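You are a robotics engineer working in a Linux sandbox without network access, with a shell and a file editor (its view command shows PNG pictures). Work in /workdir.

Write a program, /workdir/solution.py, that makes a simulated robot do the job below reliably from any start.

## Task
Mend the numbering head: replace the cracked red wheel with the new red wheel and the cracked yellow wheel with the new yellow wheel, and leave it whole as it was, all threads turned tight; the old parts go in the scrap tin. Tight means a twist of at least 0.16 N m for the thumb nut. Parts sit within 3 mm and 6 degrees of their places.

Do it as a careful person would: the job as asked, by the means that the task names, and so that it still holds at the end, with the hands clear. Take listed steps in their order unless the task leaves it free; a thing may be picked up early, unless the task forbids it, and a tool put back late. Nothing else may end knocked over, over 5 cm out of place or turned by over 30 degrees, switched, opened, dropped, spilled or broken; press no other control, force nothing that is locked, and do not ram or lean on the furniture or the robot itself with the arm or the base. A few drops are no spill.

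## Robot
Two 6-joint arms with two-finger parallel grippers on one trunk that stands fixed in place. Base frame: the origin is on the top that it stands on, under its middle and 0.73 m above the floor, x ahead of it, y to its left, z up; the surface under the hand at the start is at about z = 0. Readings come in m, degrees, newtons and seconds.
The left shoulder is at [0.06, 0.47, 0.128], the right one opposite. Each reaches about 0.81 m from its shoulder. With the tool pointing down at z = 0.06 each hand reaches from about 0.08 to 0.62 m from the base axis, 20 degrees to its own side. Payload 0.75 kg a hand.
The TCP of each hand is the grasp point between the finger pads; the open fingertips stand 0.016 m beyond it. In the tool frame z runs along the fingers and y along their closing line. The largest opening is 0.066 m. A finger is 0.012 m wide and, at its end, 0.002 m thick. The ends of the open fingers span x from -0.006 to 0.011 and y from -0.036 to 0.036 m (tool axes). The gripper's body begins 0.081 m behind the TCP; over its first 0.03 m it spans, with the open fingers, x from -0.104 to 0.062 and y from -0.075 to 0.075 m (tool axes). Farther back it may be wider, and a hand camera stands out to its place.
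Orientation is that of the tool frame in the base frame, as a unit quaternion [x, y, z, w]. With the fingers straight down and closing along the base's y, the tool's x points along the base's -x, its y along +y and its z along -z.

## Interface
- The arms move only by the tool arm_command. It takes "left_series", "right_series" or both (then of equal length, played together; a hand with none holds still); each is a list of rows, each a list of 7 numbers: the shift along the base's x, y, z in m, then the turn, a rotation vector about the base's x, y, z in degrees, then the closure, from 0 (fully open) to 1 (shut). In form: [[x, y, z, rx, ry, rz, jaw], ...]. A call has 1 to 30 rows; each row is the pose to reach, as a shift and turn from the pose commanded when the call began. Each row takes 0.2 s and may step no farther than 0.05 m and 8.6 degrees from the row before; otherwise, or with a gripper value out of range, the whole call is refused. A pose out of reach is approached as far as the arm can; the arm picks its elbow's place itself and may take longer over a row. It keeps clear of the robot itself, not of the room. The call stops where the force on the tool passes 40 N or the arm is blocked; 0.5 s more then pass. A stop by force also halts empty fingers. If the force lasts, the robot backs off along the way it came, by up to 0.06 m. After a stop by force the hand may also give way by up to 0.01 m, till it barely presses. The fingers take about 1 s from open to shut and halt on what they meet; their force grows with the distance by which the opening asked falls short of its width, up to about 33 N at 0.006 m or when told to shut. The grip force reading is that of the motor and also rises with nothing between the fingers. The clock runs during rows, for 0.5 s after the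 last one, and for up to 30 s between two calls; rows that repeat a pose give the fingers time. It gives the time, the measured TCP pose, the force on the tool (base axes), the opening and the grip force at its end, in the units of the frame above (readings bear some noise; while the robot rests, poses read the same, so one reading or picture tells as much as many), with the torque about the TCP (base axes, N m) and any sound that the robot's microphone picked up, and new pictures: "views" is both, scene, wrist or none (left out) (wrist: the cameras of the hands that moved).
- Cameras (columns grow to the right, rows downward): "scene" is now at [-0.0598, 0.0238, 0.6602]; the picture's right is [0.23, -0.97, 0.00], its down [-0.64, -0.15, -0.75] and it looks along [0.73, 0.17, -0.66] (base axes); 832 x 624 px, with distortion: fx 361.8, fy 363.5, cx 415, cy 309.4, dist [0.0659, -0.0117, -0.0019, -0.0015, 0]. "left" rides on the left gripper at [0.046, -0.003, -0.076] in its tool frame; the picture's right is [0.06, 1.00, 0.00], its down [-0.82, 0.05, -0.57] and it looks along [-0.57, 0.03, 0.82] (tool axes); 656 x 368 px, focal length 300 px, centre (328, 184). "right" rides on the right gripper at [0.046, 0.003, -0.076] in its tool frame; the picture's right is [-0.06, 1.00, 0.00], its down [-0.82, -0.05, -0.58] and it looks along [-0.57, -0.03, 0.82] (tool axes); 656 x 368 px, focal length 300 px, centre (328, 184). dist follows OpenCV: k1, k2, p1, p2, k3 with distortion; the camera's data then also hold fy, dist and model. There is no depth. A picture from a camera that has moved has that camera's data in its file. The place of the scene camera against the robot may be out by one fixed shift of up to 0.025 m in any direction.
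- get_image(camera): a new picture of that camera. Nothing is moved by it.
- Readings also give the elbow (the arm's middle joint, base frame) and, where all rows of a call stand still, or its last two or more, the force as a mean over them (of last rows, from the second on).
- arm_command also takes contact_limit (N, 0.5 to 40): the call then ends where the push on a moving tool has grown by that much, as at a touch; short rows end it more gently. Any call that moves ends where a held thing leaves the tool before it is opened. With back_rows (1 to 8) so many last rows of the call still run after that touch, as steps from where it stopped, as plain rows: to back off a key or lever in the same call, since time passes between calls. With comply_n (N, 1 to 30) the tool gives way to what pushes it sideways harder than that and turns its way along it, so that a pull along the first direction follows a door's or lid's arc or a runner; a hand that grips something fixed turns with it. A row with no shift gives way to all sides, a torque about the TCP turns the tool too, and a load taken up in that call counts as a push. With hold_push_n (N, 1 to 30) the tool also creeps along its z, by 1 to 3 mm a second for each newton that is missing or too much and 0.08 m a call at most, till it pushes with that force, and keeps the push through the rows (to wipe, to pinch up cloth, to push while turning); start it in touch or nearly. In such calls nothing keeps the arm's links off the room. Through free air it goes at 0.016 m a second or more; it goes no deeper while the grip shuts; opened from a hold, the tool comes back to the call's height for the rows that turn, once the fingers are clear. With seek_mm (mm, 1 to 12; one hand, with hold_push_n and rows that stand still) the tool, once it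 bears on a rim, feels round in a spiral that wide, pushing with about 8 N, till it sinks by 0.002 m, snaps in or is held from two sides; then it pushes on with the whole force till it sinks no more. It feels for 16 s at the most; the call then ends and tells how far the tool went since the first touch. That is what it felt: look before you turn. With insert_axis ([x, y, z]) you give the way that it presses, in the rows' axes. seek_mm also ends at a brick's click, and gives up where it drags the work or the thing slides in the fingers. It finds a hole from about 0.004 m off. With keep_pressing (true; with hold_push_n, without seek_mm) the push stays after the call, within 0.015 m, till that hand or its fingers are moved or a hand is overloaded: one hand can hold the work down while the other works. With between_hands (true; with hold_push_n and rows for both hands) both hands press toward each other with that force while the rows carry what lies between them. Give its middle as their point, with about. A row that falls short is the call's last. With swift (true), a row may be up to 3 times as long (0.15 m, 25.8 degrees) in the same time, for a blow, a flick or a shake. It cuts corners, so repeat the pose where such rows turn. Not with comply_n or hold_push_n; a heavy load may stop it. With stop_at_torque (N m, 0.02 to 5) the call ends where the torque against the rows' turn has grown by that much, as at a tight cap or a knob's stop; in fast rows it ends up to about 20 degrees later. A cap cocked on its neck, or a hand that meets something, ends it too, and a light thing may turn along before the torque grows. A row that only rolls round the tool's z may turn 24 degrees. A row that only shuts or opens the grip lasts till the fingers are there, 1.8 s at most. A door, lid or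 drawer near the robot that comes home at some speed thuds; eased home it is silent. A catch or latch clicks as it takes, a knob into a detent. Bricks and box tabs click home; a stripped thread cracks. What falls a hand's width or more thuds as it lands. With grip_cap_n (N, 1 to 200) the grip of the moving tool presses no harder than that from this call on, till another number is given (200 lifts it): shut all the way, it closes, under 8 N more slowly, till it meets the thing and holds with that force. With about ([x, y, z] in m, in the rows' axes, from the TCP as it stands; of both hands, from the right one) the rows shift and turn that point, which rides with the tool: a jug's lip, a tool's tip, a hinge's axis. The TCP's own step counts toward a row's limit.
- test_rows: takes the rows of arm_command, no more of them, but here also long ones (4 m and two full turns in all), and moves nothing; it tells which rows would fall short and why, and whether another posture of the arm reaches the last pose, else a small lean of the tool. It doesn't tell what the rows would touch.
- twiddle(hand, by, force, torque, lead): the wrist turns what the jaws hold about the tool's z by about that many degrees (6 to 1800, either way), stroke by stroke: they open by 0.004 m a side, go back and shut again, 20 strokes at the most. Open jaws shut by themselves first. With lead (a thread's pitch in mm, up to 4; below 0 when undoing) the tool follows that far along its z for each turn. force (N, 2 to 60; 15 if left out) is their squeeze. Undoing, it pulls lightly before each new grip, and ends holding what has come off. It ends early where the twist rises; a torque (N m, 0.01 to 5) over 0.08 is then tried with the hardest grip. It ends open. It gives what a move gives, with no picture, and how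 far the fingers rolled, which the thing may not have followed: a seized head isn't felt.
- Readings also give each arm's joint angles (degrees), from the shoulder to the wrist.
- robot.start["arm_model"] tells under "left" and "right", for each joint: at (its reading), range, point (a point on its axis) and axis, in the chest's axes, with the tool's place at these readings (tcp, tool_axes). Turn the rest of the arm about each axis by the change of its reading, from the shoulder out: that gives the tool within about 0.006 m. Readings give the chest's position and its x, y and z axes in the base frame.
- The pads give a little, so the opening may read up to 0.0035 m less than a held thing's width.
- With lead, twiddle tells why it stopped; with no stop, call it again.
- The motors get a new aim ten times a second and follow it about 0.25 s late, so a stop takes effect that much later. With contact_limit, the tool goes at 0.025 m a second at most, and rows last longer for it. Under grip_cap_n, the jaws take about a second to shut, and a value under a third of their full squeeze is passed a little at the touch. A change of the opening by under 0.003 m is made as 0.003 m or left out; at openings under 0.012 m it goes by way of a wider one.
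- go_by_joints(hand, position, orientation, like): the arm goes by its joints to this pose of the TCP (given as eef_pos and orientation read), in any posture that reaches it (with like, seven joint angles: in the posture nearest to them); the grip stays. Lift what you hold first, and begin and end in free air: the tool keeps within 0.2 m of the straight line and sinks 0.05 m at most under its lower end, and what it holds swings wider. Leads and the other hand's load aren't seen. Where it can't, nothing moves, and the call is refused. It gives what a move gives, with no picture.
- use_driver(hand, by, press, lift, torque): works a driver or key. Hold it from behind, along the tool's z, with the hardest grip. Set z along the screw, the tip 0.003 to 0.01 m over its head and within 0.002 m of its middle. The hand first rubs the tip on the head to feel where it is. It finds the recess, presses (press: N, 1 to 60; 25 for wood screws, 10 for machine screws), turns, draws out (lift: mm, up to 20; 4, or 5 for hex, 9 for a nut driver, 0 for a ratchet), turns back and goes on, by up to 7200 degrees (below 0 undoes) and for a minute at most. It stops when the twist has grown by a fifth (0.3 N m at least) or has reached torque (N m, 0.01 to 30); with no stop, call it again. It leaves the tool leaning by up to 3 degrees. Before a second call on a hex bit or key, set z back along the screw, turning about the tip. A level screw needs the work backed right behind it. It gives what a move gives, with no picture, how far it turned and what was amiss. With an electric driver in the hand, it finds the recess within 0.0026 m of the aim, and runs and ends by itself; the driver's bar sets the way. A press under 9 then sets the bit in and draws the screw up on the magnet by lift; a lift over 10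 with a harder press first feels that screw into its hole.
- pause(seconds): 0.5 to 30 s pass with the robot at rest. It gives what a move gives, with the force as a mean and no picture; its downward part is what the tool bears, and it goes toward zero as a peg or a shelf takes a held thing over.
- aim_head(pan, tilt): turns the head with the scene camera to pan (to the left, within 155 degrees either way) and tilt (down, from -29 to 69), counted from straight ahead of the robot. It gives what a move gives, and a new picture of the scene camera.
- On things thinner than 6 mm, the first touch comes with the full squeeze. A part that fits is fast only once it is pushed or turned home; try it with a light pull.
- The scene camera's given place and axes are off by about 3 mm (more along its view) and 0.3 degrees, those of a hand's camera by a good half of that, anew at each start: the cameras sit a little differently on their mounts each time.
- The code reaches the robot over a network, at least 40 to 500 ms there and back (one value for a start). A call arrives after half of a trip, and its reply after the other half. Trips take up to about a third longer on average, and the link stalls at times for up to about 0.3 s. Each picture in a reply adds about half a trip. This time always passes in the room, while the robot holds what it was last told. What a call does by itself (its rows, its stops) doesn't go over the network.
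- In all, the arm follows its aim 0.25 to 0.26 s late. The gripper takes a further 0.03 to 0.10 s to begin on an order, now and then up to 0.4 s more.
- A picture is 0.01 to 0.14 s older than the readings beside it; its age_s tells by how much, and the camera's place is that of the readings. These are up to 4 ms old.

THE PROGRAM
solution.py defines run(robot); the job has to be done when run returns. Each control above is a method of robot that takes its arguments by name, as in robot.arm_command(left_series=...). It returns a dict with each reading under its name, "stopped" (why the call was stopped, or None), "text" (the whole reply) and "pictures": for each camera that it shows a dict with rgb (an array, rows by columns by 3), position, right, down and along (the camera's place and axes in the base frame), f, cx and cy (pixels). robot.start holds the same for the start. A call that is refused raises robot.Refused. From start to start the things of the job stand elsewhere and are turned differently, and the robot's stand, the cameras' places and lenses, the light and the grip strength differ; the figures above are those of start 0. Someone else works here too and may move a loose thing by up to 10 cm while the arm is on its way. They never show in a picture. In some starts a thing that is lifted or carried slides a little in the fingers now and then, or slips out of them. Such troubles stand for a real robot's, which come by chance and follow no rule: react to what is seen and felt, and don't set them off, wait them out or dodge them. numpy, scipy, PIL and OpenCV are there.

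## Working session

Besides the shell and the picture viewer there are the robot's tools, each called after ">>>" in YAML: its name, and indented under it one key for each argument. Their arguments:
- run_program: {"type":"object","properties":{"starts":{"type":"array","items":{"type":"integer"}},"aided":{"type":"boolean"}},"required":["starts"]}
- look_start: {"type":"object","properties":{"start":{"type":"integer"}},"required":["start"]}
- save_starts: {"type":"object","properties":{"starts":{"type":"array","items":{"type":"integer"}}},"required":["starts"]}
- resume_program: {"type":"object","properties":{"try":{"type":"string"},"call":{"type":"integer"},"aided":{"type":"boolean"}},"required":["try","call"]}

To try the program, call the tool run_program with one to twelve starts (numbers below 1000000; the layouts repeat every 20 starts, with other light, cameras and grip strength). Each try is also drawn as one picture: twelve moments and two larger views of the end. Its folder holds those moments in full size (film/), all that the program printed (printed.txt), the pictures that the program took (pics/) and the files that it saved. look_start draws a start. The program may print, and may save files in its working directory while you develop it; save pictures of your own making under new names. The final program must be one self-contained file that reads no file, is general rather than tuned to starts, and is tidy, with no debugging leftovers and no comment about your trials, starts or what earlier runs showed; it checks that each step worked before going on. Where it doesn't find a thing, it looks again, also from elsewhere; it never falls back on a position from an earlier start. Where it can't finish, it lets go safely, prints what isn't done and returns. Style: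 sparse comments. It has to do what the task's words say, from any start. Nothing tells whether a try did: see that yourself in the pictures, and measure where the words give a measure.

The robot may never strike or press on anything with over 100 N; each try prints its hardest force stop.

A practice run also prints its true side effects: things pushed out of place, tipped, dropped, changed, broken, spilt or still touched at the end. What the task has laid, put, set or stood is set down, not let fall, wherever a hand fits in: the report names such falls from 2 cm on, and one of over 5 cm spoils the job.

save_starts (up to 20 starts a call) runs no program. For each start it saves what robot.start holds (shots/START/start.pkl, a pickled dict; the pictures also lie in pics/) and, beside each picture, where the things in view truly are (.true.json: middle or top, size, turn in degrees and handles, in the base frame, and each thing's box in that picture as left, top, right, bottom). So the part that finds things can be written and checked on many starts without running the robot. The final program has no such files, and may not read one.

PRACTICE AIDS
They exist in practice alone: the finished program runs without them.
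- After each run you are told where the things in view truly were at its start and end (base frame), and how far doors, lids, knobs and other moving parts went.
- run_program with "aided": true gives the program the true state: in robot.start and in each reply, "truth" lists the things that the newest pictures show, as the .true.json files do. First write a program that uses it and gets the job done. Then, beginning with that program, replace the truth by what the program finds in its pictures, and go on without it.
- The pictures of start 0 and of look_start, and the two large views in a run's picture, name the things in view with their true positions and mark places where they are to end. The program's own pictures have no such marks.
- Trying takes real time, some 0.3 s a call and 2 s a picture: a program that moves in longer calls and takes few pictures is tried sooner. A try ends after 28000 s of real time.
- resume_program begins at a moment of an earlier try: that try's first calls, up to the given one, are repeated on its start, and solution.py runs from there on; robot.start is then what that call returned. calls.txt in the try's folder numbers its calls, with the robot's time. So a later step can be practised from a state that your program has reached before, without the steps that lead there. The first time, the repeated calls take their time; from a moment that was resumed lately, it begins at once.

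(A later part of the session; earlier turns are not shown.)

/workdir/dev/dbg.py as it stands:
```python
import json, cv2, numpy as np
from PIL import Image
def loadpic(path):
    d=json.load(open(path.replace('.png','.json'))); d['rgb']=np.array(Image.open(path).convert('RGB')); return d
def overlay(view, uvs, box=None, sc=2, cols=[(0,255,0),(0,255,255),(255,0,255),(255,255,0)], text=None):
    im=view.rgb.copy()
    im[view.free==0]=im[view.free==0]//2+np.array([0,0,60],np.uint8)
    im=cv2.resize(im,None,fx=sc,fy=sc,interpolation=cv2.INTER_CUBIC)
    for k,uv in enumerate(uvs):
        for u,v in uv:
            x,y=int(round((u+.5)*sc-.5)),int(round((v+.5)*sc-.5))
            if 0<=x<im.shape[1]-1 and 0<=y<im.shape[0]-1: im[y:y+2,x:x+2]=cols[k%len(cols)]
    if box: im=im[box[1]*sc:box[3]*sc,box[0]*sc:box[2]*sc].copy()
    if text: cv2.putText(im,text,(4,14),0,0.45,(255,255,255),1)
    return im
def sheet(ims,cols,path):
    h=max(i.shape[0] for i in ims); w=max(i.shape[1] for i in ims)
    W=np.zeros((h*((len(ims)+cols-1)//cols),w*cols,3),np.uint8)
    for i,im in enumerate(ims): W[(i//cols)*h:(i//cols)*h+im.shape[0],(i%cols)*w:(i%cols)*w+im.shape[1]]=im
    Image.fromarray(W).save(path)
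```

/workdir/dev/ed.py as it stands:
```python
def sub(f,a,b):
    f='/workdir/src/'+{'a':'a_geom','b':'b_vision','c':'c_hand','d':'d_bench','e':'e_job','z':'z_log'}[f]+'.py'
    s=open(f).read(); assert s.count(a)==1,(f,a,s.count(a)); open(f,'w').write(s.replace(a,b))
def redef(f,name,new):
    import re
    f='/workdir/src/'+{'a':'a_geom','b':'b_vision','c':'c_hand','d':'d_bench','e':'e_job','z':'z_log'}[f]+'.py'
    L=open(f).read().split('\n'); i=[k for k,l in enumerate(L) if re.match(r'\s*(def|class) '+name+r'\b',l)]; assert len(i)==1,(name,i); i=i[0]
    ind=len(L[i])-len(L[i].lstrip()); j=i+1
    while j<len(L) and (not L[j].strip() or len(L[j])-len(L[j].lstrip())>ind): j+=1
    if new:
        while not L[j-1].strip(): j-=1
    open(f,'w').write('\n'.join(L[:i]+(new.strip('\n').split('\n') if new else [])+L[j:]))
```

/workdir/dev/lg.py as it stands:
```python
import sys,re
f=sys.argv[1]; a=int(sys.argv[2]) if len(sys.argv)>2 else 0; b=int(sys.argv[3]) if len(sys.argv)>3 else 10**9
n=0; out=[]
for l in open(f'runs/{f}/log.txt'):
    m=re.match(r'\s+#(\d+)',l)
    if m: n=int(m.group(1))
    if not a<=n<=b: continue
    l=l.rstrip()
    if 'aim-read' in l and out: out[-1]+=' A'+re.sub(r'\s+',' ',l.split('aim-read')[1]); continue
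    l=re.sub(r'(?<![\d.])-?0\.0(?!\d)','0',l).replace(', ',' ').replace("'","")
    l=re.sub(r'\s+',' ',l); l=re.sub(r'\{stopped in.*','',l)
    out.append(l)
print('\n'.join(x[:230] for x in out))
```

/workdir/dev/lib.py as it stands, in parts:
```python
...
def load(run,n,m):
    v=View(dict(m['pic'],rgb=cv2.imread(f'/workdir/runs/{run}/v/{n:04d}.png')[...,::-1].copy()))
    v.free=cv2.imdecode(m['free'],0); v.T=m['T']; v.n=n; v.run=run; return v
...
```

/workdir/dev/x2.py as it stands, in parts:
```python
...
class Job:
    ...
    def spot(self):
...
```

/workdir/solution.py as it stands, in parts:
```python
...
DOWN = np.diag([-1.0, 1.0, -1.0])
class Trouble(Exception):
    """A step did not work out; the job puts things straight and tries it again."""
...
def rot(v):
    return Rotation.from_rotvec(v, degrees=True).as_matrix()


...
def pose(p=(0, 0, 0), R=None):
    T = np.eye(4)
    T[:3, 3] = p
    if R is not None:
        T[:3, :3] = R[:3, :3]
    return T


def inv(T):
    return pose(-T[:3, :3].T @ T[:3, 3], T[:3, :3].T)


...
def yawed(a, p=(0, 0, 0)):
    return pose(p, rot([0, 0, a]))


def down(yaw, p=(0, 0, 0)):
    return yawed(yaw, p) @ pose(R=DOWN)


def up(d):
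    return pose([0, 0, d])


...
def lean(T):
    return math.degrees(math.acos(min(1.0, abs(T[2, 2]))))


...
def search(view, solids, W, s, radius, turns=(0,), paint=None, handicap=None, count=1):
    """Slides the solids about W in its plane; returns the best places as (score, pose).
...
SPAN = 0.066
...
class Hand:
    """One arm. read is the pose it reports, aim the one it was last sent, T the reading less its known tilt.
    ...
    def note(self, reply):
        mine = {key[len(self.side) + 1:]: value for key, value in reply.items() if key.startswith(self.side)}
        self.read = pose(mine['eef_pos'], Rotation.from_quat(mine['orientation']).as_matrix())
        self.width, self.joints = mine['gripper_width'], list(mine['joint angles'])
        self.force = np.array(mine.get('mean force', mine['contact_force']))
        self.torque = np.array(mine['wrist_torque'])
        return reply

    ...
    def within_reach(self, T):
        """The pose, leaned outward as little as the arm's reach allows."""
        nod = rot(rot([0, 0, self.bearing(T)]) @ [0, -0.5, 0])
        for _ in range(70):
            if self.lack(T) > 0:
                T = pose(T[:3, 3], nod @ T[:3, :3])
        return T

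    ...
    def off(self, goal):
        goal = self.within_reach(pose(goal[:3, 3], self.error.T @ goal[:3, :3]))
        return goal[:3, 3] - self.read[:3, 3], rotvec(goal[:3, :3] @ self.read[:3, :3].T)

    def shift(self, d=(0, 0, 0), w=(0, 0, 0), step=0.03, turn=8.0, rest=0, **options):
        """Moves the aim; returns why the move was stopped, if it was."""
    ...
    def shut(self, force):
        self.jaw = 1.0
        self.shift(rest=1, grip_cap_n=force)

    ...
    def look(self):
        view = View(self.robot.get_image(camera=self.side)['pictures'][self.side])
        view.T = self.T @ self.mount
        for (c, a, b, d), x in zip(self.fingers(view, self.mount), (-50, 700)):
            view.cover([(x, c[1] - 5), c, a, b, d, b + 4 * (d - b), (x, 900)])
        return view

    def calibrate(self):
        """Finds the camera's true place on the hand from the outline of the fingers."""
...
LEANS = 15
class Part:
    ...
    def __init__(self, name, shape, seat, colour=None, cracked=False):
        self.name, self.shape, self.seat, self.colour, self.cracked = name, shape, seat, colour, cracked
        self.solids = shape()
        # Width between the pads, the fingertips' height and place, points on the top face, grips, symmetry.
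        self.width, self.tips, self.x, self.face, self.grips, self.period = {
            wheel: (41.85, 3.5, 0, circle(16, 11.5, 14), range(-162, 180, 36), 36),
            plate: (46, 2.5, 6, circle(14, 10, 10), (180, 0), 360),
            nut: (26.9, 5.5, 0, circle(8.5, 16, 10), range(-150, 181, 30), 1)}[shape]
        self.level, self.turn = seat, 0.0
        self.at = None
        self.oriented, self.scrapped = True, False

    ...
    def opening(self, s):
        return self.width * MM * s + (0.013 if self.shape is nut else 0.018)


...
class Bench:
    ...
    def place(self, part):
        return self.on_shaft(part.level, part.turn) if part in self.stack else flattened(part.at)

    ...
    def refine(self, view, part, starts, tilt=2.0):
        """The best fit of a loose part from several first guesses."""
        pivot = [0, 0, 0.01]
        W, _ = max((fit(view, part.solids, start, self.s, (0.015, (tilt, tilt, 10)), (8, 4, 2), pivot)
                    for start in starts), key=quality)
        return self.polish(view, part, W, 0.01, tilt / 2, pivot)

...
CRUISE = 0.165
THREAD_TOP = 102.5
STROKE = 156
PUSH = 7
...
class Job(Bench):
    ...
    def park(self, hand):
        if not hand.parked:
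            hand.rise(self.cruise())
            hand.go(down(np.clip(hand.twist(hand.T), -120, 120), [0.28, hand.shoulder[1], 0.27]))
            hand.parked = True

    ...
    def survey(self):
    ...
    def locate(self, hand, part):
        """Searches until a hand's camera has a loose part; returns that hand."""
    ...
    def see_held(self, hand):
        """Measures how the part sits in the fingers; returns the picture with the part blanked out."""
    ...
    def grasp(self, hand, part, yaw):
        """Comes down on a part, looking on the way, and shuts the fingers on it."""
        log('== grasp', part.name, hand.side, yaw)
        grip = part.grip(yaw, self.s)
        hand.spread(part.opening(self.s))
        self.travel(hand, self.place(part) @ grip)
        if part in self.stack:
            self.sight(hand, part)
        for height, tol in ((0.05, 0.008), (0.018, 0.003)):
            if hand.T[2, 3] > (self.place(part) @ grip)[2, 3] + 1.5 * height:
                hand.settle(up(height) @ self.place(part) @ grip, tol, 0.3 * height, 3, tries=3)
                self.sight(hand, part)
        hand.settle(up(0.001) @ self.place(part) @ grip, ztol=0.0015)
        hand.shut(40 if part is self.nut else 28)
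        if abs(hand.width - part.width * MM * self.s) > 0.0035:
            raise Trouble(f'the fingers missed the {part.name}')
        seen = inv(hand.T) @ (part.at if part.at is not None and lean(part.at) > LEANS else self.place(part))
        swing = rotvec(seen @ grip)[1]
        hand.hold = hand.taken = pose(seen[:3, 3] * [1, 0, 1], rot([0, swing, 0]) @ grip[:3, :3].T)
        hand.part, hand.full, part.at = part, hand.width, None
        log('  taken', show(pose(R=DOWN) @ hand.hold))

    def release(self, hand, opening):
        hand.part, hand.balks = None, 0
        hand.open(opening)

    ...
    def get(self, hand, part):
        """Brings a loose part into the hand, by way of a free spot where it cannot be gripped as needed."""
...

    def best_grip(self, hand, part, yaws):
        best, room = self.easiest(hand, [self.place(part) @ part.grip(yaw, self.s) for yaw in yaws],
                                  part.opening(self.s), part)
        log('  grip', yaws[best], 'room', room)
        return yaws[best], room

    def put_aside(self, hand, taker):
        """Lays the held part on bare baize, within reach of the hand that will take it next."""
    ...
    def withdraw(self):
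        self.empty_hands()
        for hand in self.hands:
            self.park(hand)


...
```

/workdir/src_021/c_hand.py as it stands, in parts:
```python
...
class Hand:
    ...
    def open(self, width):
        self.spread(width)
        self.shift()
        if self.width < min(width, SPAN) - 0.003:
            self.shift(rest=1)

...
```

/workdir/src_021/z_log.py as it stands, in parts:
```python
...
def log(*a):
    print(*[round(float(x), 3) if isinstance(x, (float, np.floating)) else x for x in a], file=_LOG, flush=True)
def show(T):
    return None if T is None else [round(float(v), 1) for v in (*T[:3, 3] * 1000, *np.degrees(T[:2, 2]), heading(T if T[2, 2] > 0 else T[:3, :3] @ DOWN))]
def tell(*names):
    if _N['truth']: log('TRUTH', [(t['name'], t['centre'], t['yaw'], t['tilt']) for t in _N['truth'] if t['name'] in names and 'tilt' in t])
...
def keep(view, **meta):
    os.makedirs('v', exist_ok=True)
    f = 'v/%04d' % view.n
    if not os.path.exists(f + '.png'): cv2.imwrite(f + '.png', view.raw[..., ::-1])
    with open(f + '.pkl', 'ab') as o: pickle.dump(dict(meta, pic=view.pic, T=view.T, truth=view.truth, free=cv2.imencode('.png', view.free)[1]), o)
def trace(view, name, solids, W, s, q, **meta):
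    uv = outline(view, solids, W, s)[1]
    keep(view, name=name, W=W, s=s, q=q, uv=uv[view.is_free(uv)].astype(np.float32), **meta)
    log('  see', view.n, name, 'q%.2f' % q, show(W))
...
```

```bash
cd /workdir; python dev/lg.py 022_start48 20 80 | sed 's/ (3r \[[^]]*\])//; s/ A \[.*//; s/{hold_push_n: 7}//' | cut -c1-150
```

```text
 #20 704 L (1r [0.8 0.4 -14.3 0.2 0.1 0.2]) > p [316.3 214.2 129.1] z [-5.4 -1.6] y-45.7 F [-0.5 -0.3 0.7] T0.03 w40.0/0
 #21 705 L (2r [0 0 0 0 0 0]) > p [316.7 214.4 128.5] z [-5.3 -1.7] y-45.6 F [0 -0.1 2.2] T-0.07 w26.8/34 {grip_cap_n: 40}
 taken [-0.3 0 -23.2 -0.1 0 -45.7]
 #22 707 L (8r [0 0 0 0 0 0]) > p [316.7 214.4 128.4] z [-5.1 -1.8] y-45.6 F [-0.9 0.6 8.9] T-0.02 w26.8/33 
 #23 708 L > p [316.7 214.4 128.4] z [-5.2 -1.8] y-45.5 F [0 -0.2 3.8] T-0.24 w26.8/33 
 #24 710 L > p [316.7 214.4 128.4] z [-5.2 -1.7] y-44.3 F [-0.5 1.2 6.0] T-0.25 w26.8/33 
 #25 711 L > p [316.8 214.3 128.3] z [-5.1 -1.8] y-43.2 F [-0.3 0.9 6.7] T-0.23 w26.8/33 
 #26 712 L > p [317.0 214.2 128.3] z [-5.1 -1.8] y-42.4 F [-0.6 1.3 7.9] T-0.22 w26.6/33 
TRUTH [(thumb nut [0.318 0.208 0.113] -174.0 0) (service block [0.318 0.208 0.063] -93.0 0)]
 #28 714 L > p [317.1 214.1 128.2] z [-5.1 -1.8] y-41.2 F [-0.5 1.3 8.3] T-0.18 w26.6/33 
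 #29 715 L > p [317.2 214.2 128.1] z [-5.0 -2.0] y-40.1 F [-0.6 0.9 7.1] T-0.17 w26.6/33 
 #30 716 L > p [317.3 214.1 128.1] z [-5.0 -1.9] y-39.2 F [-0.5 1.6 7.3] T-0.18 w26.6/34 
 #31 717 L > p [317.4 214.1 127.9] z [-4.9 -1.9] y-38.1 F [0.5 0.3 9.7] T-0.11 w26.5/33 
TRUTH [(thumb nut [0.318 0.208 0.113] -174.0 0) (service block [0.318 0.208 0.063] -93.0 0)]
 #33 719 L > p [317.4 214.1 127.9] z [-4.9 -2.0] y-37.2 F [1.0 -0.3 6.8] T-0.16 w26.5/33 
 #34 720 L > p [317.5 214.1 127.7] z [-5.0 -2.0] y-36.0 F [0.8 0.4 9.8] T-0.09 w26.3/33 
 #35 721 L > p [317.5 214.1 127.7] z [-4.8 -2.0] y-35.1 F [1.2 -0.1 5.9] T-0.11 w26.3/33 
 #36 722 L > p [317.6 214.1 127.6] z [-4.8 -2.0] y-34.1 F [0.6 -0.1 9.0] T-0.03 w26.1/32 
TRUTH [(thumb nut [0.318 0.208 0.113] -174.0 0) (service block [0.318 0.208 0.063] -93.0 0)]
 #38 724 L > p [317.6 214.1 127.6] z [-4.9 -2.1] y-33.0 F [0.5 -0.4 4.7] T-0.04 w25.9/33 
 #39 725 L > p [317.6 214.0 127.6] z [-4.9 -2.2] y-32.2 F [-0.1 0.9 11.1] T-0.05 w25.9/33 
 #40 726 L > p [317.6 214.0 127.6] z [-4.9 -2.1] y-31.1 F [0.5 -0.8 4.1] T-0.16 w25.7/33 
 #41 728 L > p [317.5 214.0 127.6] z [-5.0 -2.1] y-30.4 F [-0.9 1.8 7.9] T-0.16 w25.7/33 
TRUTH [(thumb nut [0.318 0.208 0.113] -174.0 0) (service block [0.318 0.208 0.063] -93.0 0)]
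 #43 729 L > p [317.6 214.0 127.4] z [-4.8 -2.1] y-29.0 F [0.1 0.5 7.5] T-0.25 w25.7/33 
 #44 730 L > p [317.6 214.0 127.5] z [-4.9 -2.1] y-28.6 F [0.1 1.1 8.5] T-0.30 w25.7/33 
 #45 732 L > p [317.6 214.0 127.5] z [-4.9 -2.0] y-27.7 F [0 1.0 8.4] T-0.29 w25.7/33 
 #46 733 L > p [317.6 214.0 127.5] z [-4.9 -2.1] y-26.6 F [0.4 1.0 8.0] T-0.28 w25.7/32 
TRUTH [(thumb nut [0.318 0.208 0.113] -171.0 0) (service block [0.318 0.208 0.063] -93.0 0)]
 #48 734 L > p [317.6 214.1 127.4] z [-4.8 -2.1] y-25.0 F [0.1 0.4 7.5] T-0.23 w25.7/33 
 #49 736 L > p [317.6 214.1 127.4] z [-4.9 -2.0] y-24.5 F [0.2 1.0 8.0] T-0.25 w25.7/33 
 #50 737 L > p [317.6 214.1 127.4] z [-5.0 -2.0] y-23.5 F [0.3 0.7 7.9] T-0.26 w25.7/32 
 #51 738 L > p [317.6 214.1 127.4] z [-4.8 -2.1] y-22.4 F [-0.2 1.3 8.0] T-0.22 w25.7/33 
TRUTH [(thumb nut [0.318 0.207 0.113] -167.0 0) (service block [0.318 0.207 0.063] -93.0 0)]
 #53 740 L > p [317.7 214.2 127.4] z [-4.9 -2.1] y-20.6 F [-1.2 1.4 8.0] T-0.24 w25.7/33 
 #54 741 L > p [317.7 214.1 127.4] z [-4.9 -2.2] y-20.1 F [-0.6 1.2 8.0] T-0.23 w25.7/33 
 #55 742 L > p [317.7 214.2 127.4] z [-5.0 -2.1] y-18.9 F [-0.4 1.1 10.2] T-0.22 w25.7/33 
 #56 743 L > p [317.7 214.2 127.4] z [-4.9 -2.1] y-18.2 F [1.1 -0.3 8.5] T-0.16 w25.7/32 
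TRUTH [(thumb nut [0.318 0.207 0.113] -163.0 0) (service block [0.318 0.207 0.063] -93.0 0)]
 #58 745 L > p [317.7 214.2 127.4] z [-4.9 -2.1] y-16.7 F [0.2 0 7.6] T-0.13 w25.7/33 
 #59 746 L > p [317.7 214.2 127.4] z [-4.9 -2.1] y-16.0 F [0.8 0.3 7.4] T-0.15 w25.7/33 
 #60 747 L > p [317.7 214.2 127.4] z [-4.9 -2.1] y-15.2 F [0.4 0.5 7.2] T-0.16 w25.7/33 
 #61 748 L > p [317.7 214.3 127.4] z [-5.0 -2.1] y-13.7 F [-0.4 0.4 10.5] T-0.13 w25.7/33 
TRUTH [(thumb nut [0.318 0.207 0.113] -159.0 0) (service block [0.318 0.207 0.063] -93.0 0)]
 #63 750 L > p [317.7 214.3 127.4] z [-5.0 -2.1] y-13.1 F [0.5 -0.2 7.5] T-0.12 w25.7/33 
 #64 751 L > p [317.7 214.3 127.4] z [-4.9 -2.1] y-12.0 F [-0.4 0.2 7.7] T-0.08 w25.7/32 
 #65 752 L > p [317.7 214.4 127.4] z [-4.9 -2.1] y-10.5 F [0 0.2 8.0] T-0.07 w25.7/33 
 #66 754 L > p [317.7 214.4 127.4] z [-4.9 -2.1] y-10.1 F [0.1 0.6 7.8] T-0.07 w25.7/33 
TRUTH [(thumb nut [0.318 0.207 0.113] -155.0 0) (service block [0.318 0.207 0.063] -93.0 0)]
 #68 755 L > p [317.7 214.4 127.4] z [-5.0 -2.0] y-8.5 F [-0.3 0.1 8.2] T-0.05 w25.7/33 
 #69 756 L > p [317.7 214.4 127.4] z [-5.0 -2.1] y-8.0 F [0.2 0.4 7.7] T-0.06 w25.7/33 
 #70 758 L > p [317.8 214.4 127.4] z [-4.9 -2.1] y-6.4 F [-1.0 1.5 8.9] T-0.07 w25.7/33 
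 #71 759 L > p [317.8 214.5 127.4] z [-4.9 -2.2] y-5.7 F [-0.4 1.2 8.1] T-0.03 w25.7/33 
TRUTH [(thumb nut [0.318 0.207 0.113] -151.0 0) (service block [0.318 0.207 0.063] -93.0 0)]
 #73 760 L (1r [0 0 0 0 0 0]) > p [317.2 214.9 125.5] z [-5.2 -1.9] y-5.6 F [0.3 0 2.7] T-0.02 w39.8/0
 #74 761 L (2r [0 0 57.5 0 0 0]) > p [315.1 216.8 170.7] z [-6.7 -0.7] y-5.6 F [0.3 -0.4 -0.6] T-0.02 w39.8/0
REAL 337.28 CPU 4.232 12:29:30
```

```bash
cd /workdir && ls runs/021_start43; for k in 43 48 49; do grep -A400 "TROUBLE" runs/021_start$k/log.txt | grep "  see" | grep -v head | grep "nut\|plate" | head -5 | cut -c1-90; grep "  see" runs/021_start$k/log.txt | tail -1; done
```

```text
calls.txt
film
film.png
log.txt
pics
printed.txt
solution.py
v
  see 466 thumb nut q0.24 [324.1, -9.5, 103.9, -0.0, 0.1, -99.2]
  see 466 end plate q0.78 [324.3, -10.0, 85.3, -0.1, 0.2, -99.8]
  see 468 thumb nut q0.86 [256.5, 155.2, 5.2, -0.1, -0.2, 6.2]
  see 471 thumb nut q0.81 [255.7, 156.1, 6.8, -0.5, -0.6, 2.8]
  see 473 thumb nut q0.79 [255.9, 155.9, 5.9, 0.4, -0.7, 4.9]
  see 587 thumb nut q0.83 [324.5, -11.3, 97.8, 0.1, -0.1, -89.6]
  see 133 thumb nut q0.16 [316.3, 214.9, 113.6, -0.0, -0.1, -94.8]
  see 133 end plate q0.77 [316.3, 215.2, 96.5, -0.0, -0.1, -93.0]
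  see 136 end plate q0.80 [316.1, 214.3, 94.8, -0.1, -0.4, -92.8]
  see 138 end plate q0.81 [316.6, 215.4, 96.5, -0.1, -0.2, -92.2]
  see 151 held end plate q0.75 [360.5, 382.7, 163.9, 1.4, -1.6, -74.3]
  see 531 thumb nut q0.80 [316.7, 213.2, 106.3, 0.3, -0.4, -84.9]
  see 481 end plate q0.33 [316.0, 123.7, 97.4, -0.2, -0.1, -86.4]
  see 483 end plate q0.75 [289.8, 230.6, -1.1, 1.1, 1.4, -73.0]
  see 485 end plate q0.79 [289.7, 230.3, 4.0, -1.9, -2.4, -72.3]
  see 489 end plate q0.78 [288.7, 232.6, 4.7, 1.6, -3.4, -71.9]
  see 491 end plate q0.79 [289.7, 232.3, 4.6, 0.2, -1.1, -71.6]
  see 671 thumb nut q0.75 [318.8, 122.4, 98.8, 0.8, -0.1, -94.8]
```

```bash
cd /workdir && n48=$(grep "  see" runs/021_start48/log.txt | grep "thumb nut" | awk '$2>400{print $2}' | sed -n 3p); python - $n48 <<'E'
import cv2,numpy as np,sys,glob
sys.path.insert(0,'dev')
from dbg import sheet
ims=[]
for k,n in ((43,468),(43,473),(48,int(sys.argv[1])),(49,491)):
    im=cv2.imread(f'runs/021_start{k}/v/{n:04d}.png')[...,::-1]
    ims.append(cv2.resize((255*(im/255)**0.75).astype(np.uint8)[20:220,228:428],None,fx=2,fy=2,interpolation=cv2.INTER_CUBIC))
sheet(ims,4,'pics/m.png')
E
```

```text
(no output)
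```

View /workdir/pics/m.png

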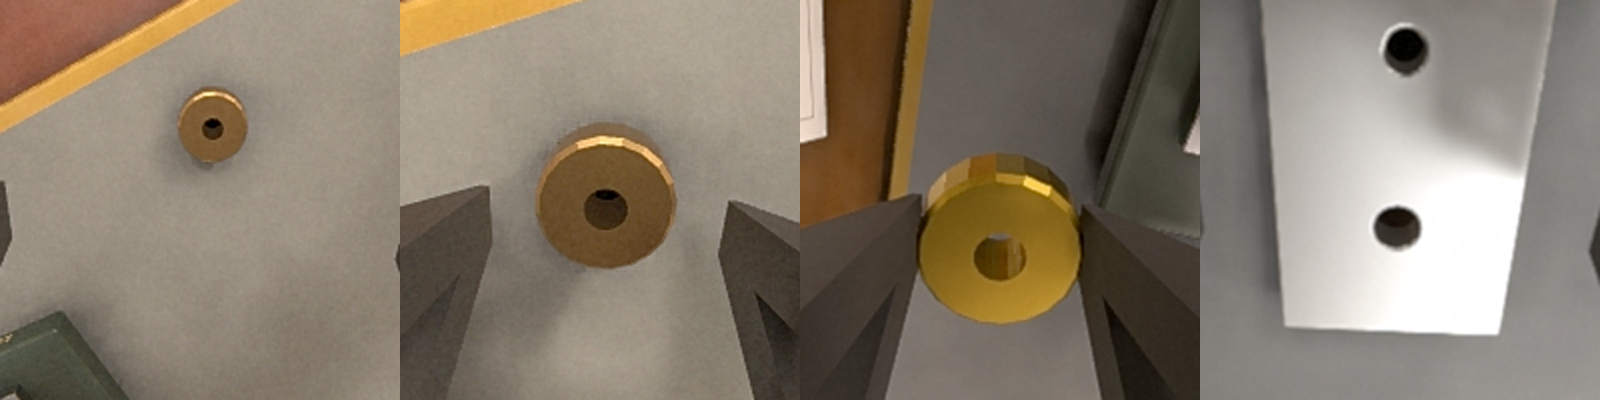

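View /workdir/runs/021_start49/film.png

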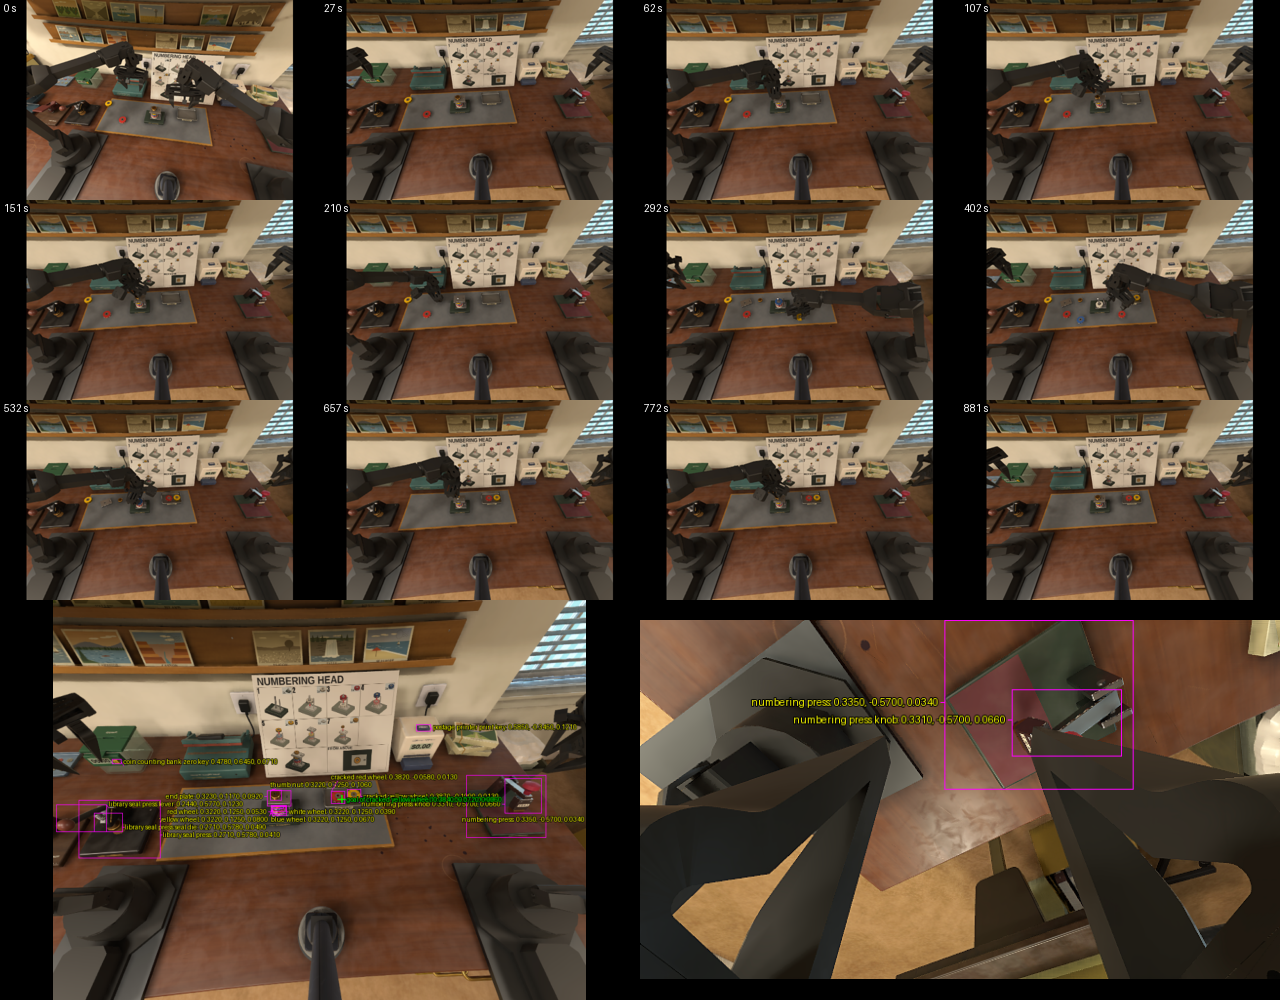

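```bash
cd /workdir && python - <<'E'
import pickle,numpy as np
s=pickle.load(open('shots/0/start.pkl','rb'))
m=s['arm_model']['left']
for k,v in m.items(): print(k,np.round(v,3).tolist())
E
grep -n "^=====" runs/021_start46/log.txt | head -3; awk '/^  #/{n=$1} /^=====/{print n,$0}' runs/021_start46/log.txt
```

```text
at [52.2, 18.49, 0.01, 64.35, 0.03, 98.52, 51.82]
range [[-175.0, 175.0], [-104.0, 70.0], [0.0, 0.0], [2.0, 178.0], [-175.0, 175.0], [-105.0, 126.0], [-175.0, 175.0]]
point [[0.06, 0.47, -0.048], [0.06, 0.47, 0.0], [0.06, 0.47, 0.0], [0.153, 0.35, 0.266], [0.275, 0.193, 0.291], [0.335, 0.115, 0.303], [0.334, 0.117, 0.198]]
axis [[0.0, 0.0, -1.0], [0.79, 0.613, 0.0], [0.0, 0.0, 0.0], [0.79, 0.613, 0.0], [-0.608, 0.784, -0.125], [0.79, 0.613, -0.0], [0.015, -0.018, 1.0]]
1:===== find the things
34:===== take off the thumb nut
304:===== take off the end plate
 ===== find the things
#15 ===== take off the thumb nut
#128 ===== take off the end plate
#151 ===== take off the cracked yellow wheel
#181 ===== scrap the cracked yellow wheel
#214 ===== take off the blue wheel
#243 ===== take off the cracked red wheel
#264 ===== scrap the cracked red wheel
#278 ===== check the stripped head
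#281 ===== put on the red wheel
#318 ===== put on the blue wheel
#350 ===== put on the yellow wheel
#387 ===== put on the end plate
#417 ===== tighten the thumb nutTraceback (most recent call last):
  File "<stdin>", line 4, in <module>
    return _wrapfunc(a, 'round', decimals=decimals, out=out)
    return _wrapit(obj, method, *args, **kwds)
    result = getattr(arr, method)(*args, **kwds)
numpy._core._exceptions._UFuncOutputCastingError: Cannot cast ufunc 'multiply' output from dtype('float64') to dtype('bool') with casting rule 'same_kind'
```

```bash
cd /workdir && python - <<'E'
exec(open('dev/ed.py').read())
redef('c','anchor','''
    def swing(self, aim, like):
        """Goes by the joints, into the posture nearest to like. The aim is then known exactly."""
        self.note(self.robot.go_by_joints(hand=self.side, position=aim[:3, 3].tolist(), like=like,
                                          orientation=Rotation.from_matrix(aim[:3, :3]).as_quat().tolist()))
        self.aim, self.anchored = aim, True

    def anchor(self):
        """Sends the arm to about where it reads, so that it can roll on the spot."""
        self.swing(self.within_reach(up(0.008) @ self.read), self.joints)
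''')
sub('d','''        # Width between the pads''','''        self.over = up(max(solid.points[:, 2].max() for solid in self.solids)) @ pose(R=DOWN)
        # Width between the pads''')
sub('e','''    def best_grip(self''','''    def turn_over(self, hand):
        """Passes the held part to the other hand, fingertips to fingertips; returns that hand."""
        part, taker = hand.part, self.hands[hand is self.hands[0]]
        log('== turn over', part.name)
        for each, gap in ((hand, 0.02), (taker, 0.1)):
            self.park(each)
            facing = yawed(math.copysign(90, -each.shoulder[1]), MEETING) @ pose(R=rot([0, -90, 0]))
            each.swing(facing @ down(36, [0, 0, gap]), [*each.joints[:4], 0, -40, 36])
        taker.open(part.opening(self.s))
        W = hand.T @ hand.hold @ part.over
        for gap in (0.05, 0.03, 0.018, 0.018, 0):
            view = taker.look()
            view.T = inv(W) @ view.T
            seen, q = self.refine(view, part, [search(view, part.solids, pose(), self.s, 0.01 + gap, (-12, 0, 12))[0][1]], 6)
            trace(view, part.name, part.solids, seen, self.s, q)
            if q < 0.5:
                raise Trouble(f'the {part.name} is not seen in the {hand.side} hand')
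            W = W @ seen
            grip = min((part.grip(yaw, self.s) for yaw in part.grips), key=lambda T: np.linalg.norm(taker.off(W @ T)[1]))
            log('  rel', show(inv(W) @ taker.T), show(grip))
            taker.shift(*taker.off(W @ up(gap) @ grip), step=0.01)
        log('  rel', show(inv(W) @ taker.T), show(grip))
        self.clasp(taker, part, W, grip)
        self.release(hand, part.opening(self.s))
        for each in hand, taker:
            each.shift(-0.05 * each.T[:3, 2], step=0.015)
        return taker

    def best_grip(self''')
sub('e','''        hand.shut(40 if part is self.nut else 28)
        if abs(''','''        self.clasp(hand, part, part.at if part.at is not None and lean(part.at) > LEANS else self.place(part), grip)

    def clasp(self, hand, part, W, grip):
        hand.shut(40 if part is self.nut else 28)
        if abs(''')
sub('e','''        seen = inv(hand.T) @ (part.at if part.at is not None and lean(part.at) > LEANS else self.place(part))
''','''        seen = inv(hand.T) @ W
''')
sub('e',"THREAD_TOP = 102.5\n","MEETING = 0.21, 0, 0.28\nTHREAD_TOP = 102.5\n")
E
cat src/[a-e]_*.py src/z_log.py > solution.py && cat >> solution.py <<'E'
def _run(robot):
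    job = Job(robot)
    job.survey()
    hand, part = job.worker, job.red
    job.get(hand, part)
    for h in job.hands: job.park(h)
    homes = [(h, h.read, h.joints) for h in job.hands]
    taker = job.turn_over(hand)
    job.see_held(taker)
    for h, T, j in homes: h.swing(T, j)
    job.put_aside(taker, hand)
    job.locate(hand, part); tell(part.name)
E
```

```text
(no output)
```

>>> run_program:
  starts: [6,3]
  aided: true

```text
start 6: the program ran to its end; ended at 38 s after 33 calls; force stops 0; side effects: head red is still touched; picture: runs/023_start6/film.png
truly, at the start (base frame, m): white wheel middle [0.354, 0.194, 0.042], turned -91.0 degrees; red wheel middle [0.366, 0.329, 0.014], turned 49.0 degrees; blue wheel middle [0.354, 0.194, 0.068], turned -91.0 degrees; yellow wheel middle [0.358, 0.442, 0.014], turned 65.0 degrees; end plate middle [0.354, 0.187, 0.093], turned -91.0 degrees; thumb nut middle [0.354, 0.194, 0.106], turned -91.0 degrees; cracked red wheel middle [0.354, 0.194, 0.055], turned -91.0 degrees; cracked yellow wheel middle [0.354, 0.194, 0.081], turned -91.0 degrees; scrap tin top [0.406, -0.006, 0.011], turned -91.0 degrees; numbering press knob middle [0.312, -0.5, 0.07], turned to -0.0 degrees (shut 0.0, open 18.0); numbering press middle [0.316, -0.5, 0.038], turned -91.0 degrees; postage printer print key middle [0.582, -0.295, 0.125], slid to -0.0 (shut 0.0, open 0.003); postcard bundle middle [0.614, -0.52, 0.05], turned -110.0 degrees; postcard bundle middle [0.603, -0.51, 0.028], turned -84.0 degrees; postcard bundle middle [0.608, -0.515, 0.006], turned -101.0 degrees; sleeve heat sealer bar middle [0.617, 0.415, 0.091], turned to -0.0 degrees (shut 0.0, open 24.0)
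truly, at the end (base frame, m): white wheel middle [0.354, 0.194, 0.042], turned -91.0 degrees; red wheel middle [0.282, 0.473, 0.261], turned 78.0 degrees; blue wheel middle [0.354, 0.194, 0.068], turned -91.0 degrees; yellow wheel middle [0.358, 0.442, 0.014], turned 65.0 degrees; end plate middle [0.354, 0.187, 0.093], turned -91.0 degrees; thumb nut middle [0.354, 0.194, 0.106], turned -91.0 degrees; cracked red wheel middle [0.354, 0.194, 0.055], turned -91.0 degrees; cracked yellow wheel middle [0.354, 0.194, 0.081], turned -91.0 degrees; scrap tin top [0.406, -0.006, 0.011], turned -91.0 degrees; numbering press knob middle [0.312, -0.5, 0.07], turned to -0.0 degrees (shut 0.0, open 18.0); library seal press lever middle [0.311, 0.65, 0.128], turned to -0.0 degrees (shut 0.0, open 26.0); numbering press middle [0.316, -0.5, 0.038], turned -91.0 degrees; library seal press seal die middle [0.338, 0.649, 0.054], slid to -0.0 (shut 0.0, open 0.016); library seal press middle [0.338, 0.649, 0.045], turned -91.0 degrees; postage printer print key middle [0.582, -0.295, 0.125], slid to -0.0 (shut 0.0, open 0.003); service block middle [0.354, 0.194, 0.058], turned -91.0 degrees
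truly, parts that move: numbering press knob turns from 0 (shut) to 18 (open) degrees: -0 at the start, -0 to -0 on the way, -0 at the end; postage printer print key slides from 0 (shut) to 3 (open) mm: -0 at the start, -0 to -0 on the way, -0 at the end; sleeve heat sealer bar turns from 0 (shut) to 24 (open) degrees: -0 at the start, -0 to -0 on the way, -0 at the end; library seal press lever turns from 0 (shut) to 26 (open) degrees: -0 at the start, -0 to -0 on the way, -0 at the end; library seal press seal die slides from 0 (shut) to 16 (open) mm: -0 at the start, -0 to -0 on the way, -0 at the end
Refused: it found no way there; nothing moved

start 3: the program ran to its end; ended at 89 s after 65 calls; force stops 0; side effects: head red is still touched; picture: runs/023_start3/film.png
truly, at the start (base frame, m): white wheel middle [0.325, -0.016, 0.041], turned -97.0 degrees; red wheel middle [0.346, 0.096, 0.012], turned -132.0 degrees; blue wheel middle [0.325, -0.016, 0.067], turned -97.0 degrees; yellow wheel middle [0.41, 0.283, 0.012], turned 18.0 degrees; end plate middle [0.324, -0.024, 0.092], turned -97.0 degrees; thumb nut middle [0.325, -0.016, 0.104], turned -97.0 degrees; cracked red wheel middle [0.325, -0.016, 0.054], turned -97.0 degrees; cracked yellow wheel middle [0.325, -0.016, 0.08], turned -97.0 degrees; scrap tin top [0.354, -0.223, 0.01], turned -97.0 degrees; scrap tin middle [0.354, -0.223, 0.017], turned -97.0 degrees; service block middle [0.325, -0.016, 0.057], turned -97.0 degrees; grey baize board middle [0.325, -0.016, 0.0], turned -97.0 degrees; leaflet middle [0.565, -0.18, 0.133], turned -98.0 degrees; sleeve heat sealer bar middle [0.61, 0.176, 0.091], turned to -0.0 degrees (shut 0.0, open 24.0); sleeve heat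 sealer middle [0.599, 0.177, 0.032], turned -97.0 degrees; library seal press lever middle [0.33, 0.442, 0.127], turned to -0.0 degrees (shut 0.0, open 26.0)
truly, at the end (base frame, m): white wheel middle [0.325, -0.016, 0.041], turned -97.0 degrees; red wheel middle [0.275, -0.468, 0.268], turned -103.0 degrees; blue wheel middle [0.325, -0.016, 0.067], turned -97.0 degrees; yellow wheel middle [0.41, 0.283, 0.012], turned 18.0 degrees; end plate middle [0.325, -0.024, 0.092], turned -97.0 degrees; thumb nut middle [0.325, -0.016, 0.104], turned -97.0 degrees; cracked red wheel middle [0.325, -0.016, 0.054], turned -97.0 degrees; cracked yellow wheel middle [0.325, -0.016, 0.08], turned -97.0 degrees; scrap tin top [0.354, -0.223, 0.01], turned -97.0 degrees; library seal press lever middle [0.33, 0.442, 0.127], turned to -0.0 degrees (shut 0.0, open 26.0); library seal press seal die middle [0.357, 0.438, 0.053], slid to -0.0 (shut 0.0, open 0.016); hole punch lever middle [0.358, 0.63, 0.069], turned to -0.0 degrees (shut 0.0, open 20.0); postage printer print key middle [0.501, -0.526, 0.125], slid to -0.0 (shut 0.0, open 0.003); library seal press middle [0.357, 0.438, 0.044], turned -97.0 degrees; hole punch middle [0.357, 0.63, 0.025], turned -97.0 degrees; postage printer middle [0.513, -0.528, 0.057], turned -97.0 degrees
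truly, parts that move: sleeve heat sealer bar turns from 0 (shut) to 24 (open) degrees: -0 at the start, -0 to -0 on the way, -0 at the end; library seal press lever turns from 0 (shut) to 26 (open) degrees: -0 at the start, -0 to -0 on the way, -0 at the end; library seal press seal die slides from 0 (shut) to 16 (open) mm: -0 at the start, -0 to -0 on the way, -0 at the end; postage printer print key slides from 0 (shut) to 3 (open) mm: -0 at the start, -0 to -0 on the way, -0 at the end; coin counting bank zero key slides from 0 (shut) to 3 (open) mm: -0 at the start, -0 to -0 on the way, -0 at the end; hole punch lever turns from 0 (shut) to 20 (open) degrees: -0 at the start, -0 to -0 on the way, -0 at the end; numbering press knob turns from 0 (shut) to 18 (open) degrees: -0 at the start, -0 to -0 on the way, -0 at the end
Refused: it found no way there; nothing moved
```

```bash
cd /workdir && tail -22 runs/023_start6/log.txt | head -8 | cut -c1-250; cat src/[a-e]_*.py src/z_log.py > solution.py && cat >> solution.py <<'E'
def _run(robot):
    hand = Hand(robot, 'left'); hand.jaw = 1.0
    log(hand.joints)
    for M in ((0.21, 0, 0.28), (0.3, 0, 0.28), (0.3, 0, 0.35)):
        facing = yawed(-90, M) @ pose(R=rot([0, -90, 0])) @ down(36, [0, 0, 0.02])
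        d, w = hand.off(facing)
        log(M, robot.test_rows(left_series=[[*map(float, d), *map(float, w), 1.0]])['text'])
    home, hj = hand.read, hand.joints
    for M, like in (((0.21, 0, 0.28), None), ((0.3, 0, 0.28), [*hj[:4], 0, -40, 36]), ((0.3, 0, 0.28), None), ((0.3, 0, 0.35), None)):
        facing = yawed(-90, M) @ pose(R=rot([0, -90, 0])) @ down(36, [0, 0, 0.02])
        try:
            hand.swing(facing, like or hand.joints); log(M, like, hand.joints)
            hand.swing(home, hj); log(hand.joints)
        except robot.Refused as e: log(M, e)
E
```

```text
    _run(Spy(robot))
    ~~~~^^^^^^^^^^^^
  File "solution.py", line 1549, in _run
    taker = job.turn_over(hand)
  File "solution.py", line 1139, in turn_over
    each.swing(facing @ down(36, [0, 0, gap]), [*each.joints[:4], 0, -40, 36])
    ~~~~~~~~~~^^^^^^^^^^^^^^^^^^^^^^^^^^^^^^^^^^^^^^^^^^^^^^^^^^^^^^^^^^^^^^^^
  File "solution.py", line 412, in swing
```

>>> resume_program:
  try: "023_start6"
  call: 32
  aided: true

```text
start 6: the program ran to its end; ended at 58 s after 12 calls; force stops 0; side effects: none; picture: runs/024_start6/film.png
truly, at the start (base frame, m): white wheel middle [0.354, 0.194, 0.042], turned -91.0 degrees; red wheel middle [0.366, 0.329, 0.014], turned 49.0 degrees; blue wheel middle [0.354, 0.194, 0.068], turned -91.0 degrees; yellow wheel middle [0.358, 0.442, 0.014], turned 65.0 degrees; end plate middle [0.354, 0.187, 0.093], turned -91.0 degrees; thumb nut middle [0.354, 0.194, 0.106], turned -91.0 degrees; cracked red wheel middle [0.354, 0.194, 0.055], turned -91.0 degrees; cracked yellow wheel middle [0.354, 0.194, 0.081], turned -91.0 degrees; scrap tin top [0.406, -0.006, 0.011], turned -91.0 degrees; numbering press knob middle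 [0.312, -0.5, 0.07], turned to -0.0 degrees (shut 0.0, open 18.0); numbering press middle [0.316, -0.5, 0.038], turned -91.0 degrees; postage printer print key middle [0.582, -0.295, 0.125], slid to -0.0 (shut 0.0, open 0.003); postcard bundle middle [0.614, -0.52, 0.05], turned -110.0 degrees; postcard bundle middle [0.603, -0.51, 0.028], turned -84.0 degrees; postcard bundle middle [0.608, -0.515, 0.006], turned -101.0 degrees; sleeve heat sealer bar middle [0.617, 0.415, 0.091], turned to -0.0 degrees (shut 0.0, open 24.0)
truly, at the end (base frame, m): 
truly, parts that move: numbering press knob turns from 0 (shut) to 18 (open) degrees: -0 at the start, -0 to -0 on the way, -0 at the end; postage printer print key slides from 0 (shut) to 3 (open) mm: -0 at the start, -0 to -0 on the way, -0 at the end; sleeve heat sealer bar turns from 0 (shut) to 24 (open) degrees: -0 at the start, -0 to -0 on the way, -0 at the end; library seal press lever turns from 0 (shut) to 26 (open) degrees: -0 at the start, -0 to -0 on the way, -0 at the end; library seal press seal die slides from 0 (shut) to 16 (open) mm: -0 at the start, -0 to -0 on the way, -0 at the end
```

```bash
cd /workdir && cat runs/024_start6/log.txt | cut -c1-400
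```

```text
[-3.3, -24.8, 0.0, 105.4, 4.4, 100.1, -122.1]
(0.21, 0, 0.28) every row is in reach
(0.3, 0, 0.28) every row is in reach
(0.3, 0, 0.35) every row is in reach
  #4 42 L go_by_joints > p [212.4, 20.7, 276.0] z [0.3, -57.3] y-53.6 F [-0.5, 0.2, 1.7] T0.00 w38.6/26   
(0.21, 0, 0.28) None [58.7, -4.8, 0.0, 125.5, 129.3, 41.9, -102.1]
  #5 46 L go_by_joints > p [283.2, 465.7, 271.5] z [-1.6, -4.4] y-119.4 F [1.7, -0.6, 1.7] T0.06 w38.6/25   
[-2.7, -24.0, 0.0, 105.6, 4.3, 100.2, -121.5]
  #6 REFUSED go_by_joints it found no way there; nothing moved
(0.3, 0, 0.28) it found no way there; nothing moved
  #7 49 L go_by_joints > p [302.0, 21.2, 274.7] z [-0.1, -57.3] y-53.6 F [1.6, -0.5, 0.6] T-0.03 w38.6/25   
(0.3, 0, 0.28) None [45.8, 4.8, 0.0, 114.0, 115.4, 50.6, -91.3]
  #8 52 L go_by_joints > p [283.4, 466.7, 271.4] z [-1.6, -4.7] y-119.3 F [1.3, 0.5, 1.8] T-0.01 w38.6/26   
[-3.2, -23.9, 0.0, 105.5, 4.6, 100.3, -121.8]
  #9 55 L go_by_joints > p [302.6, 26.6, 337.3] z [-1.3, -57.2] y-54.8 F [-0.1, -0.2, -0.7] T0.02 w15.2/0  stopped (left hand): the held thing left the tool; the commanded pose is now the measured one {'heard': 'thud'}
(0.3, 0, 0.35) None [44.6, -0.3, 0.0, 105.6, 99.7, 47.5, -71.4]
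  #10 58 L go_by_joints > p [284.4, 466.3, 271.5] z [-1.3, -4.8] y-119.5 F [2.2, -0.7, 1.3] T0.06 w0.0/0   
[-3.2, -24.0, 0.0, 105.5, 4.7, 100.0, -122.0]
REAL 26.511 CPU 0.053 12:49:15
```

```bash
cd /workdir && python - <<'E'
exec(open('dev/ed.py').read())
redef('c','swing','''
    def swing(self, aim, **posture):
        """Goes by the joints, after which the aim is known exactly."""
        orientation = Rotation.from_matrix(aim[:3, :3]).as_quat().tolist()
        self.note(self.robot.go_by_joints(hand=self.side, position=aim[:3, 3].tolist(), orientation=orientation, **posture))
        self.aim, self.anchored = aim, True
''')
sub('c',"@ self.read), self.joints)","@ self.read), like=self.joints)")
redef('e','turn_over','''
    def turn_over(self, giver):
        """Passes the held part to the other hand, fingertips to fingertips; returns that hand."""
        log('== turn over', giver.part.name)
        taker, homes = next(hand for hand in self.hands if hand is not giver), {}
        try:
            for hand, gap in ((giver, 0.02), (taker, 0.1)):
                self.park(hand)
                if not hand.calibrated:
                    hand.calibrate()
                homes[hand] = hand.read, hand.joints
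                facing = yawed(math.copysign(90, -hand.shoulder[1]), MEETING) @ pose(R=rot([0, -90, 0]))
                hand.swing(facing @ down(216, [0, 0, gap]))
            self.take_over(giver, taker)
        finally:
            for hand in sorted(homes, key=lambda hand: hand.part is not None):
                if hand.part is None:
                    hand.open(SPAN)
                    hand.shift(-0.05 * hand.T[:3, 2], step=0.015)
                hand.swing(homes[hand][0], like=homes[hand][1])
        return taker

    def take_over(self, giver, taker):
        part = giver.part
        taker.open(part.opening(self.s))
        W = giver.T @ giver.hold @ part.over
        for gap in (0.05, 0.03, 0.018, 0.018, 0):
            view = taker.look()
            view.T = inv(W) @ view.T
            start = search(view, part.solids, pose(), self.s, 0.01 + gap, (-12, 0, 12))[0][1]
            seen, q = self.refine(view, part, [start], tilt=6)
            trace(view, part.name, part.solids, seen, self.s, q)
            if q < 0.5:
                raise Trouble(f'the {part.name} is not seen in the {giver.side} hand')
            W = W @ seen
            grip = min((part.grip(yaw, self.s) for yaw in part.grips), key=lambda T: np.linalg.norm(taker.off(W @ T)[1]))
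            log('  rel', show(inv(W) @ taker.T), show(grip))
            taker.shift(*taker.off(W @ up(gap) @ grip), step=0.01)
        log('  rel', show(inv(W) @ taker.T), show(grip))
        keep(taker.look())
        self.clasp(taker, part, W, grip)
        giver.part = None
''')
E
cat > dev/x_flip.py <<'E'
def _run(robot):
    job = Job(robot)
    job.survey()
    hand, part = job.worker, job.red
    job.get(hand, part)
    taker = job.turn_over(hand)
    job.put_aside(taker, hand)
    job.locate(hand, part); tell(part.name)
    job.withdraw()
E
cat src/[a-e]_*.py src/z_log.py dev/x_flip.py > solution.py
```

```text
(no output)
```

>>> run_program:
  starts: [46]
  aided: true

```text
start 46: the program ran to its end; ended at 43 s after 36 calls; force stops 0; side effects: head red is still touched; picture: runs/025_start46/film.png
truly, at the start (base frame, m): white wheel middle [0.354, 0.194, 0.042], turned -91.0 degrees; red wheel middle [0.366, 0.329, 0.014], turned 49.0 degrees; blue wheel middle [0.354, 0.194, 0.068], turned -91.0 degrees; yellow wheel middle [0.358, 0.442, 0.014], turned 65.0 degrees; end plate middle [0.354, 0.187, 0.093], turned -91.0 degrees; thumb nut middle [0.354, 0.194, 0.106], turned -91.0 degrees; cracked red wheel middle [0.354, 0.194, 0.055], turned -91.0 degrees; cracked yellow wheel middle [0.354, 0.194, 0.081], turned -91.0 degrees; scrap tin top [0.406, -0.006, 0.011], turned -91.0 degrees; scrap tin middle [0.406, -0.006, 0.017], turned -91.0 degrees; library seal press lever middle [0.311, 0.65, 0.128], turned to -0.0 degrees (shut 0.0, open 26.0); library seal press seal die middle [0.338, 0.649, 0.054], slid to -0.0 (shut 0.0, open 0.016); service block middle [0.354, 0.194, 0.058], turned -91.0 degrees; sleeve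 heat sealer bar middle [0.617, 0.415, 0.091], turned to -0.0 degrees (shut 0.0, open 24.0); grey baize board middle [0.354, 0.194, 0.001], turned -91.0 degrees; library seal press middle [0.338, 0.649, 0.045], turned -91.0 degrees
truly, at the end (base frame, m): white wheel middle [0.354, 0.194, 0.042], turned -91.0 degrees; red wheel middle [0.281, 0.474, 0.258], turned 78.0 degrees; blue wheel middle [0.354, 0.194, 0.068], turned -91.0 degrees; yellow wheel middle [0.358, 0.442, 0.014], turned 65.0 degrees; end plate middle [0.354, 0.187, 0.093], turned -91.0 degrees; thumb nut middle [0.354, 0.194, 0.106], turned -91.0 degrees; cracked red wheel middle [0.354, 0.194, 0.055], turned -91.0 degrees; cracked yellow wheel middle [0.354, 0.194, 0.081], turned -91.0 degrees; scrap tin top [0.406, -0.006, 0.011], turned -91.0 degrees; numbering press knob middle [0.312, -0.5, 0.07], turned to -0.0 degrees (shut 0.0, open 18.0); library seal press lever middle [0.311, 0.65, 0.128], turned to -0.0 degrees (shut 0.0, open 26.0); numbering press middle [0.316, -0.5, 0.038], turned -91.0 degrees; library seal press seal die middle [0.338, 0.649, 0.054], slid to -0.0 (shut 0.0, open 0.016); library seal press middle [0.338, 0.649, 0.045], turned -91.0 degrees; postage printer print key middle [0.582, -0.295, 0.125], slid to -0.0 (shut 0.0, open 0.003); service block middle [0.354, 0.194, 0.058], turned -91.0 degrees
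truly, parts that move: library seal press lever turns from 0 (shut) to 26 (open) degrees: -0 at the start, -0 to -0 on the way, -0 at the end; library seal press seal die slides from 0 (shut) to 16 (open) mm: -0 at the start, -0 to -0 on the way, -0 at the end; sleeve heat sealer bar turns from 0 (shut) to 24 (open) degrees: -0 at the start, -0 to -0 on the way, -0 at the end; numbering press knob turns from 0 (shut) to 18 (open) degrees: -0 at the start, -0 to -0 on the way, -0 at the end; postage printer print key slides from 0 (shut) to 3 (open) mm: -0 at the start, -0 to -0 on the way, -0 at the end
Refused: it found no way there; nothing moved
```

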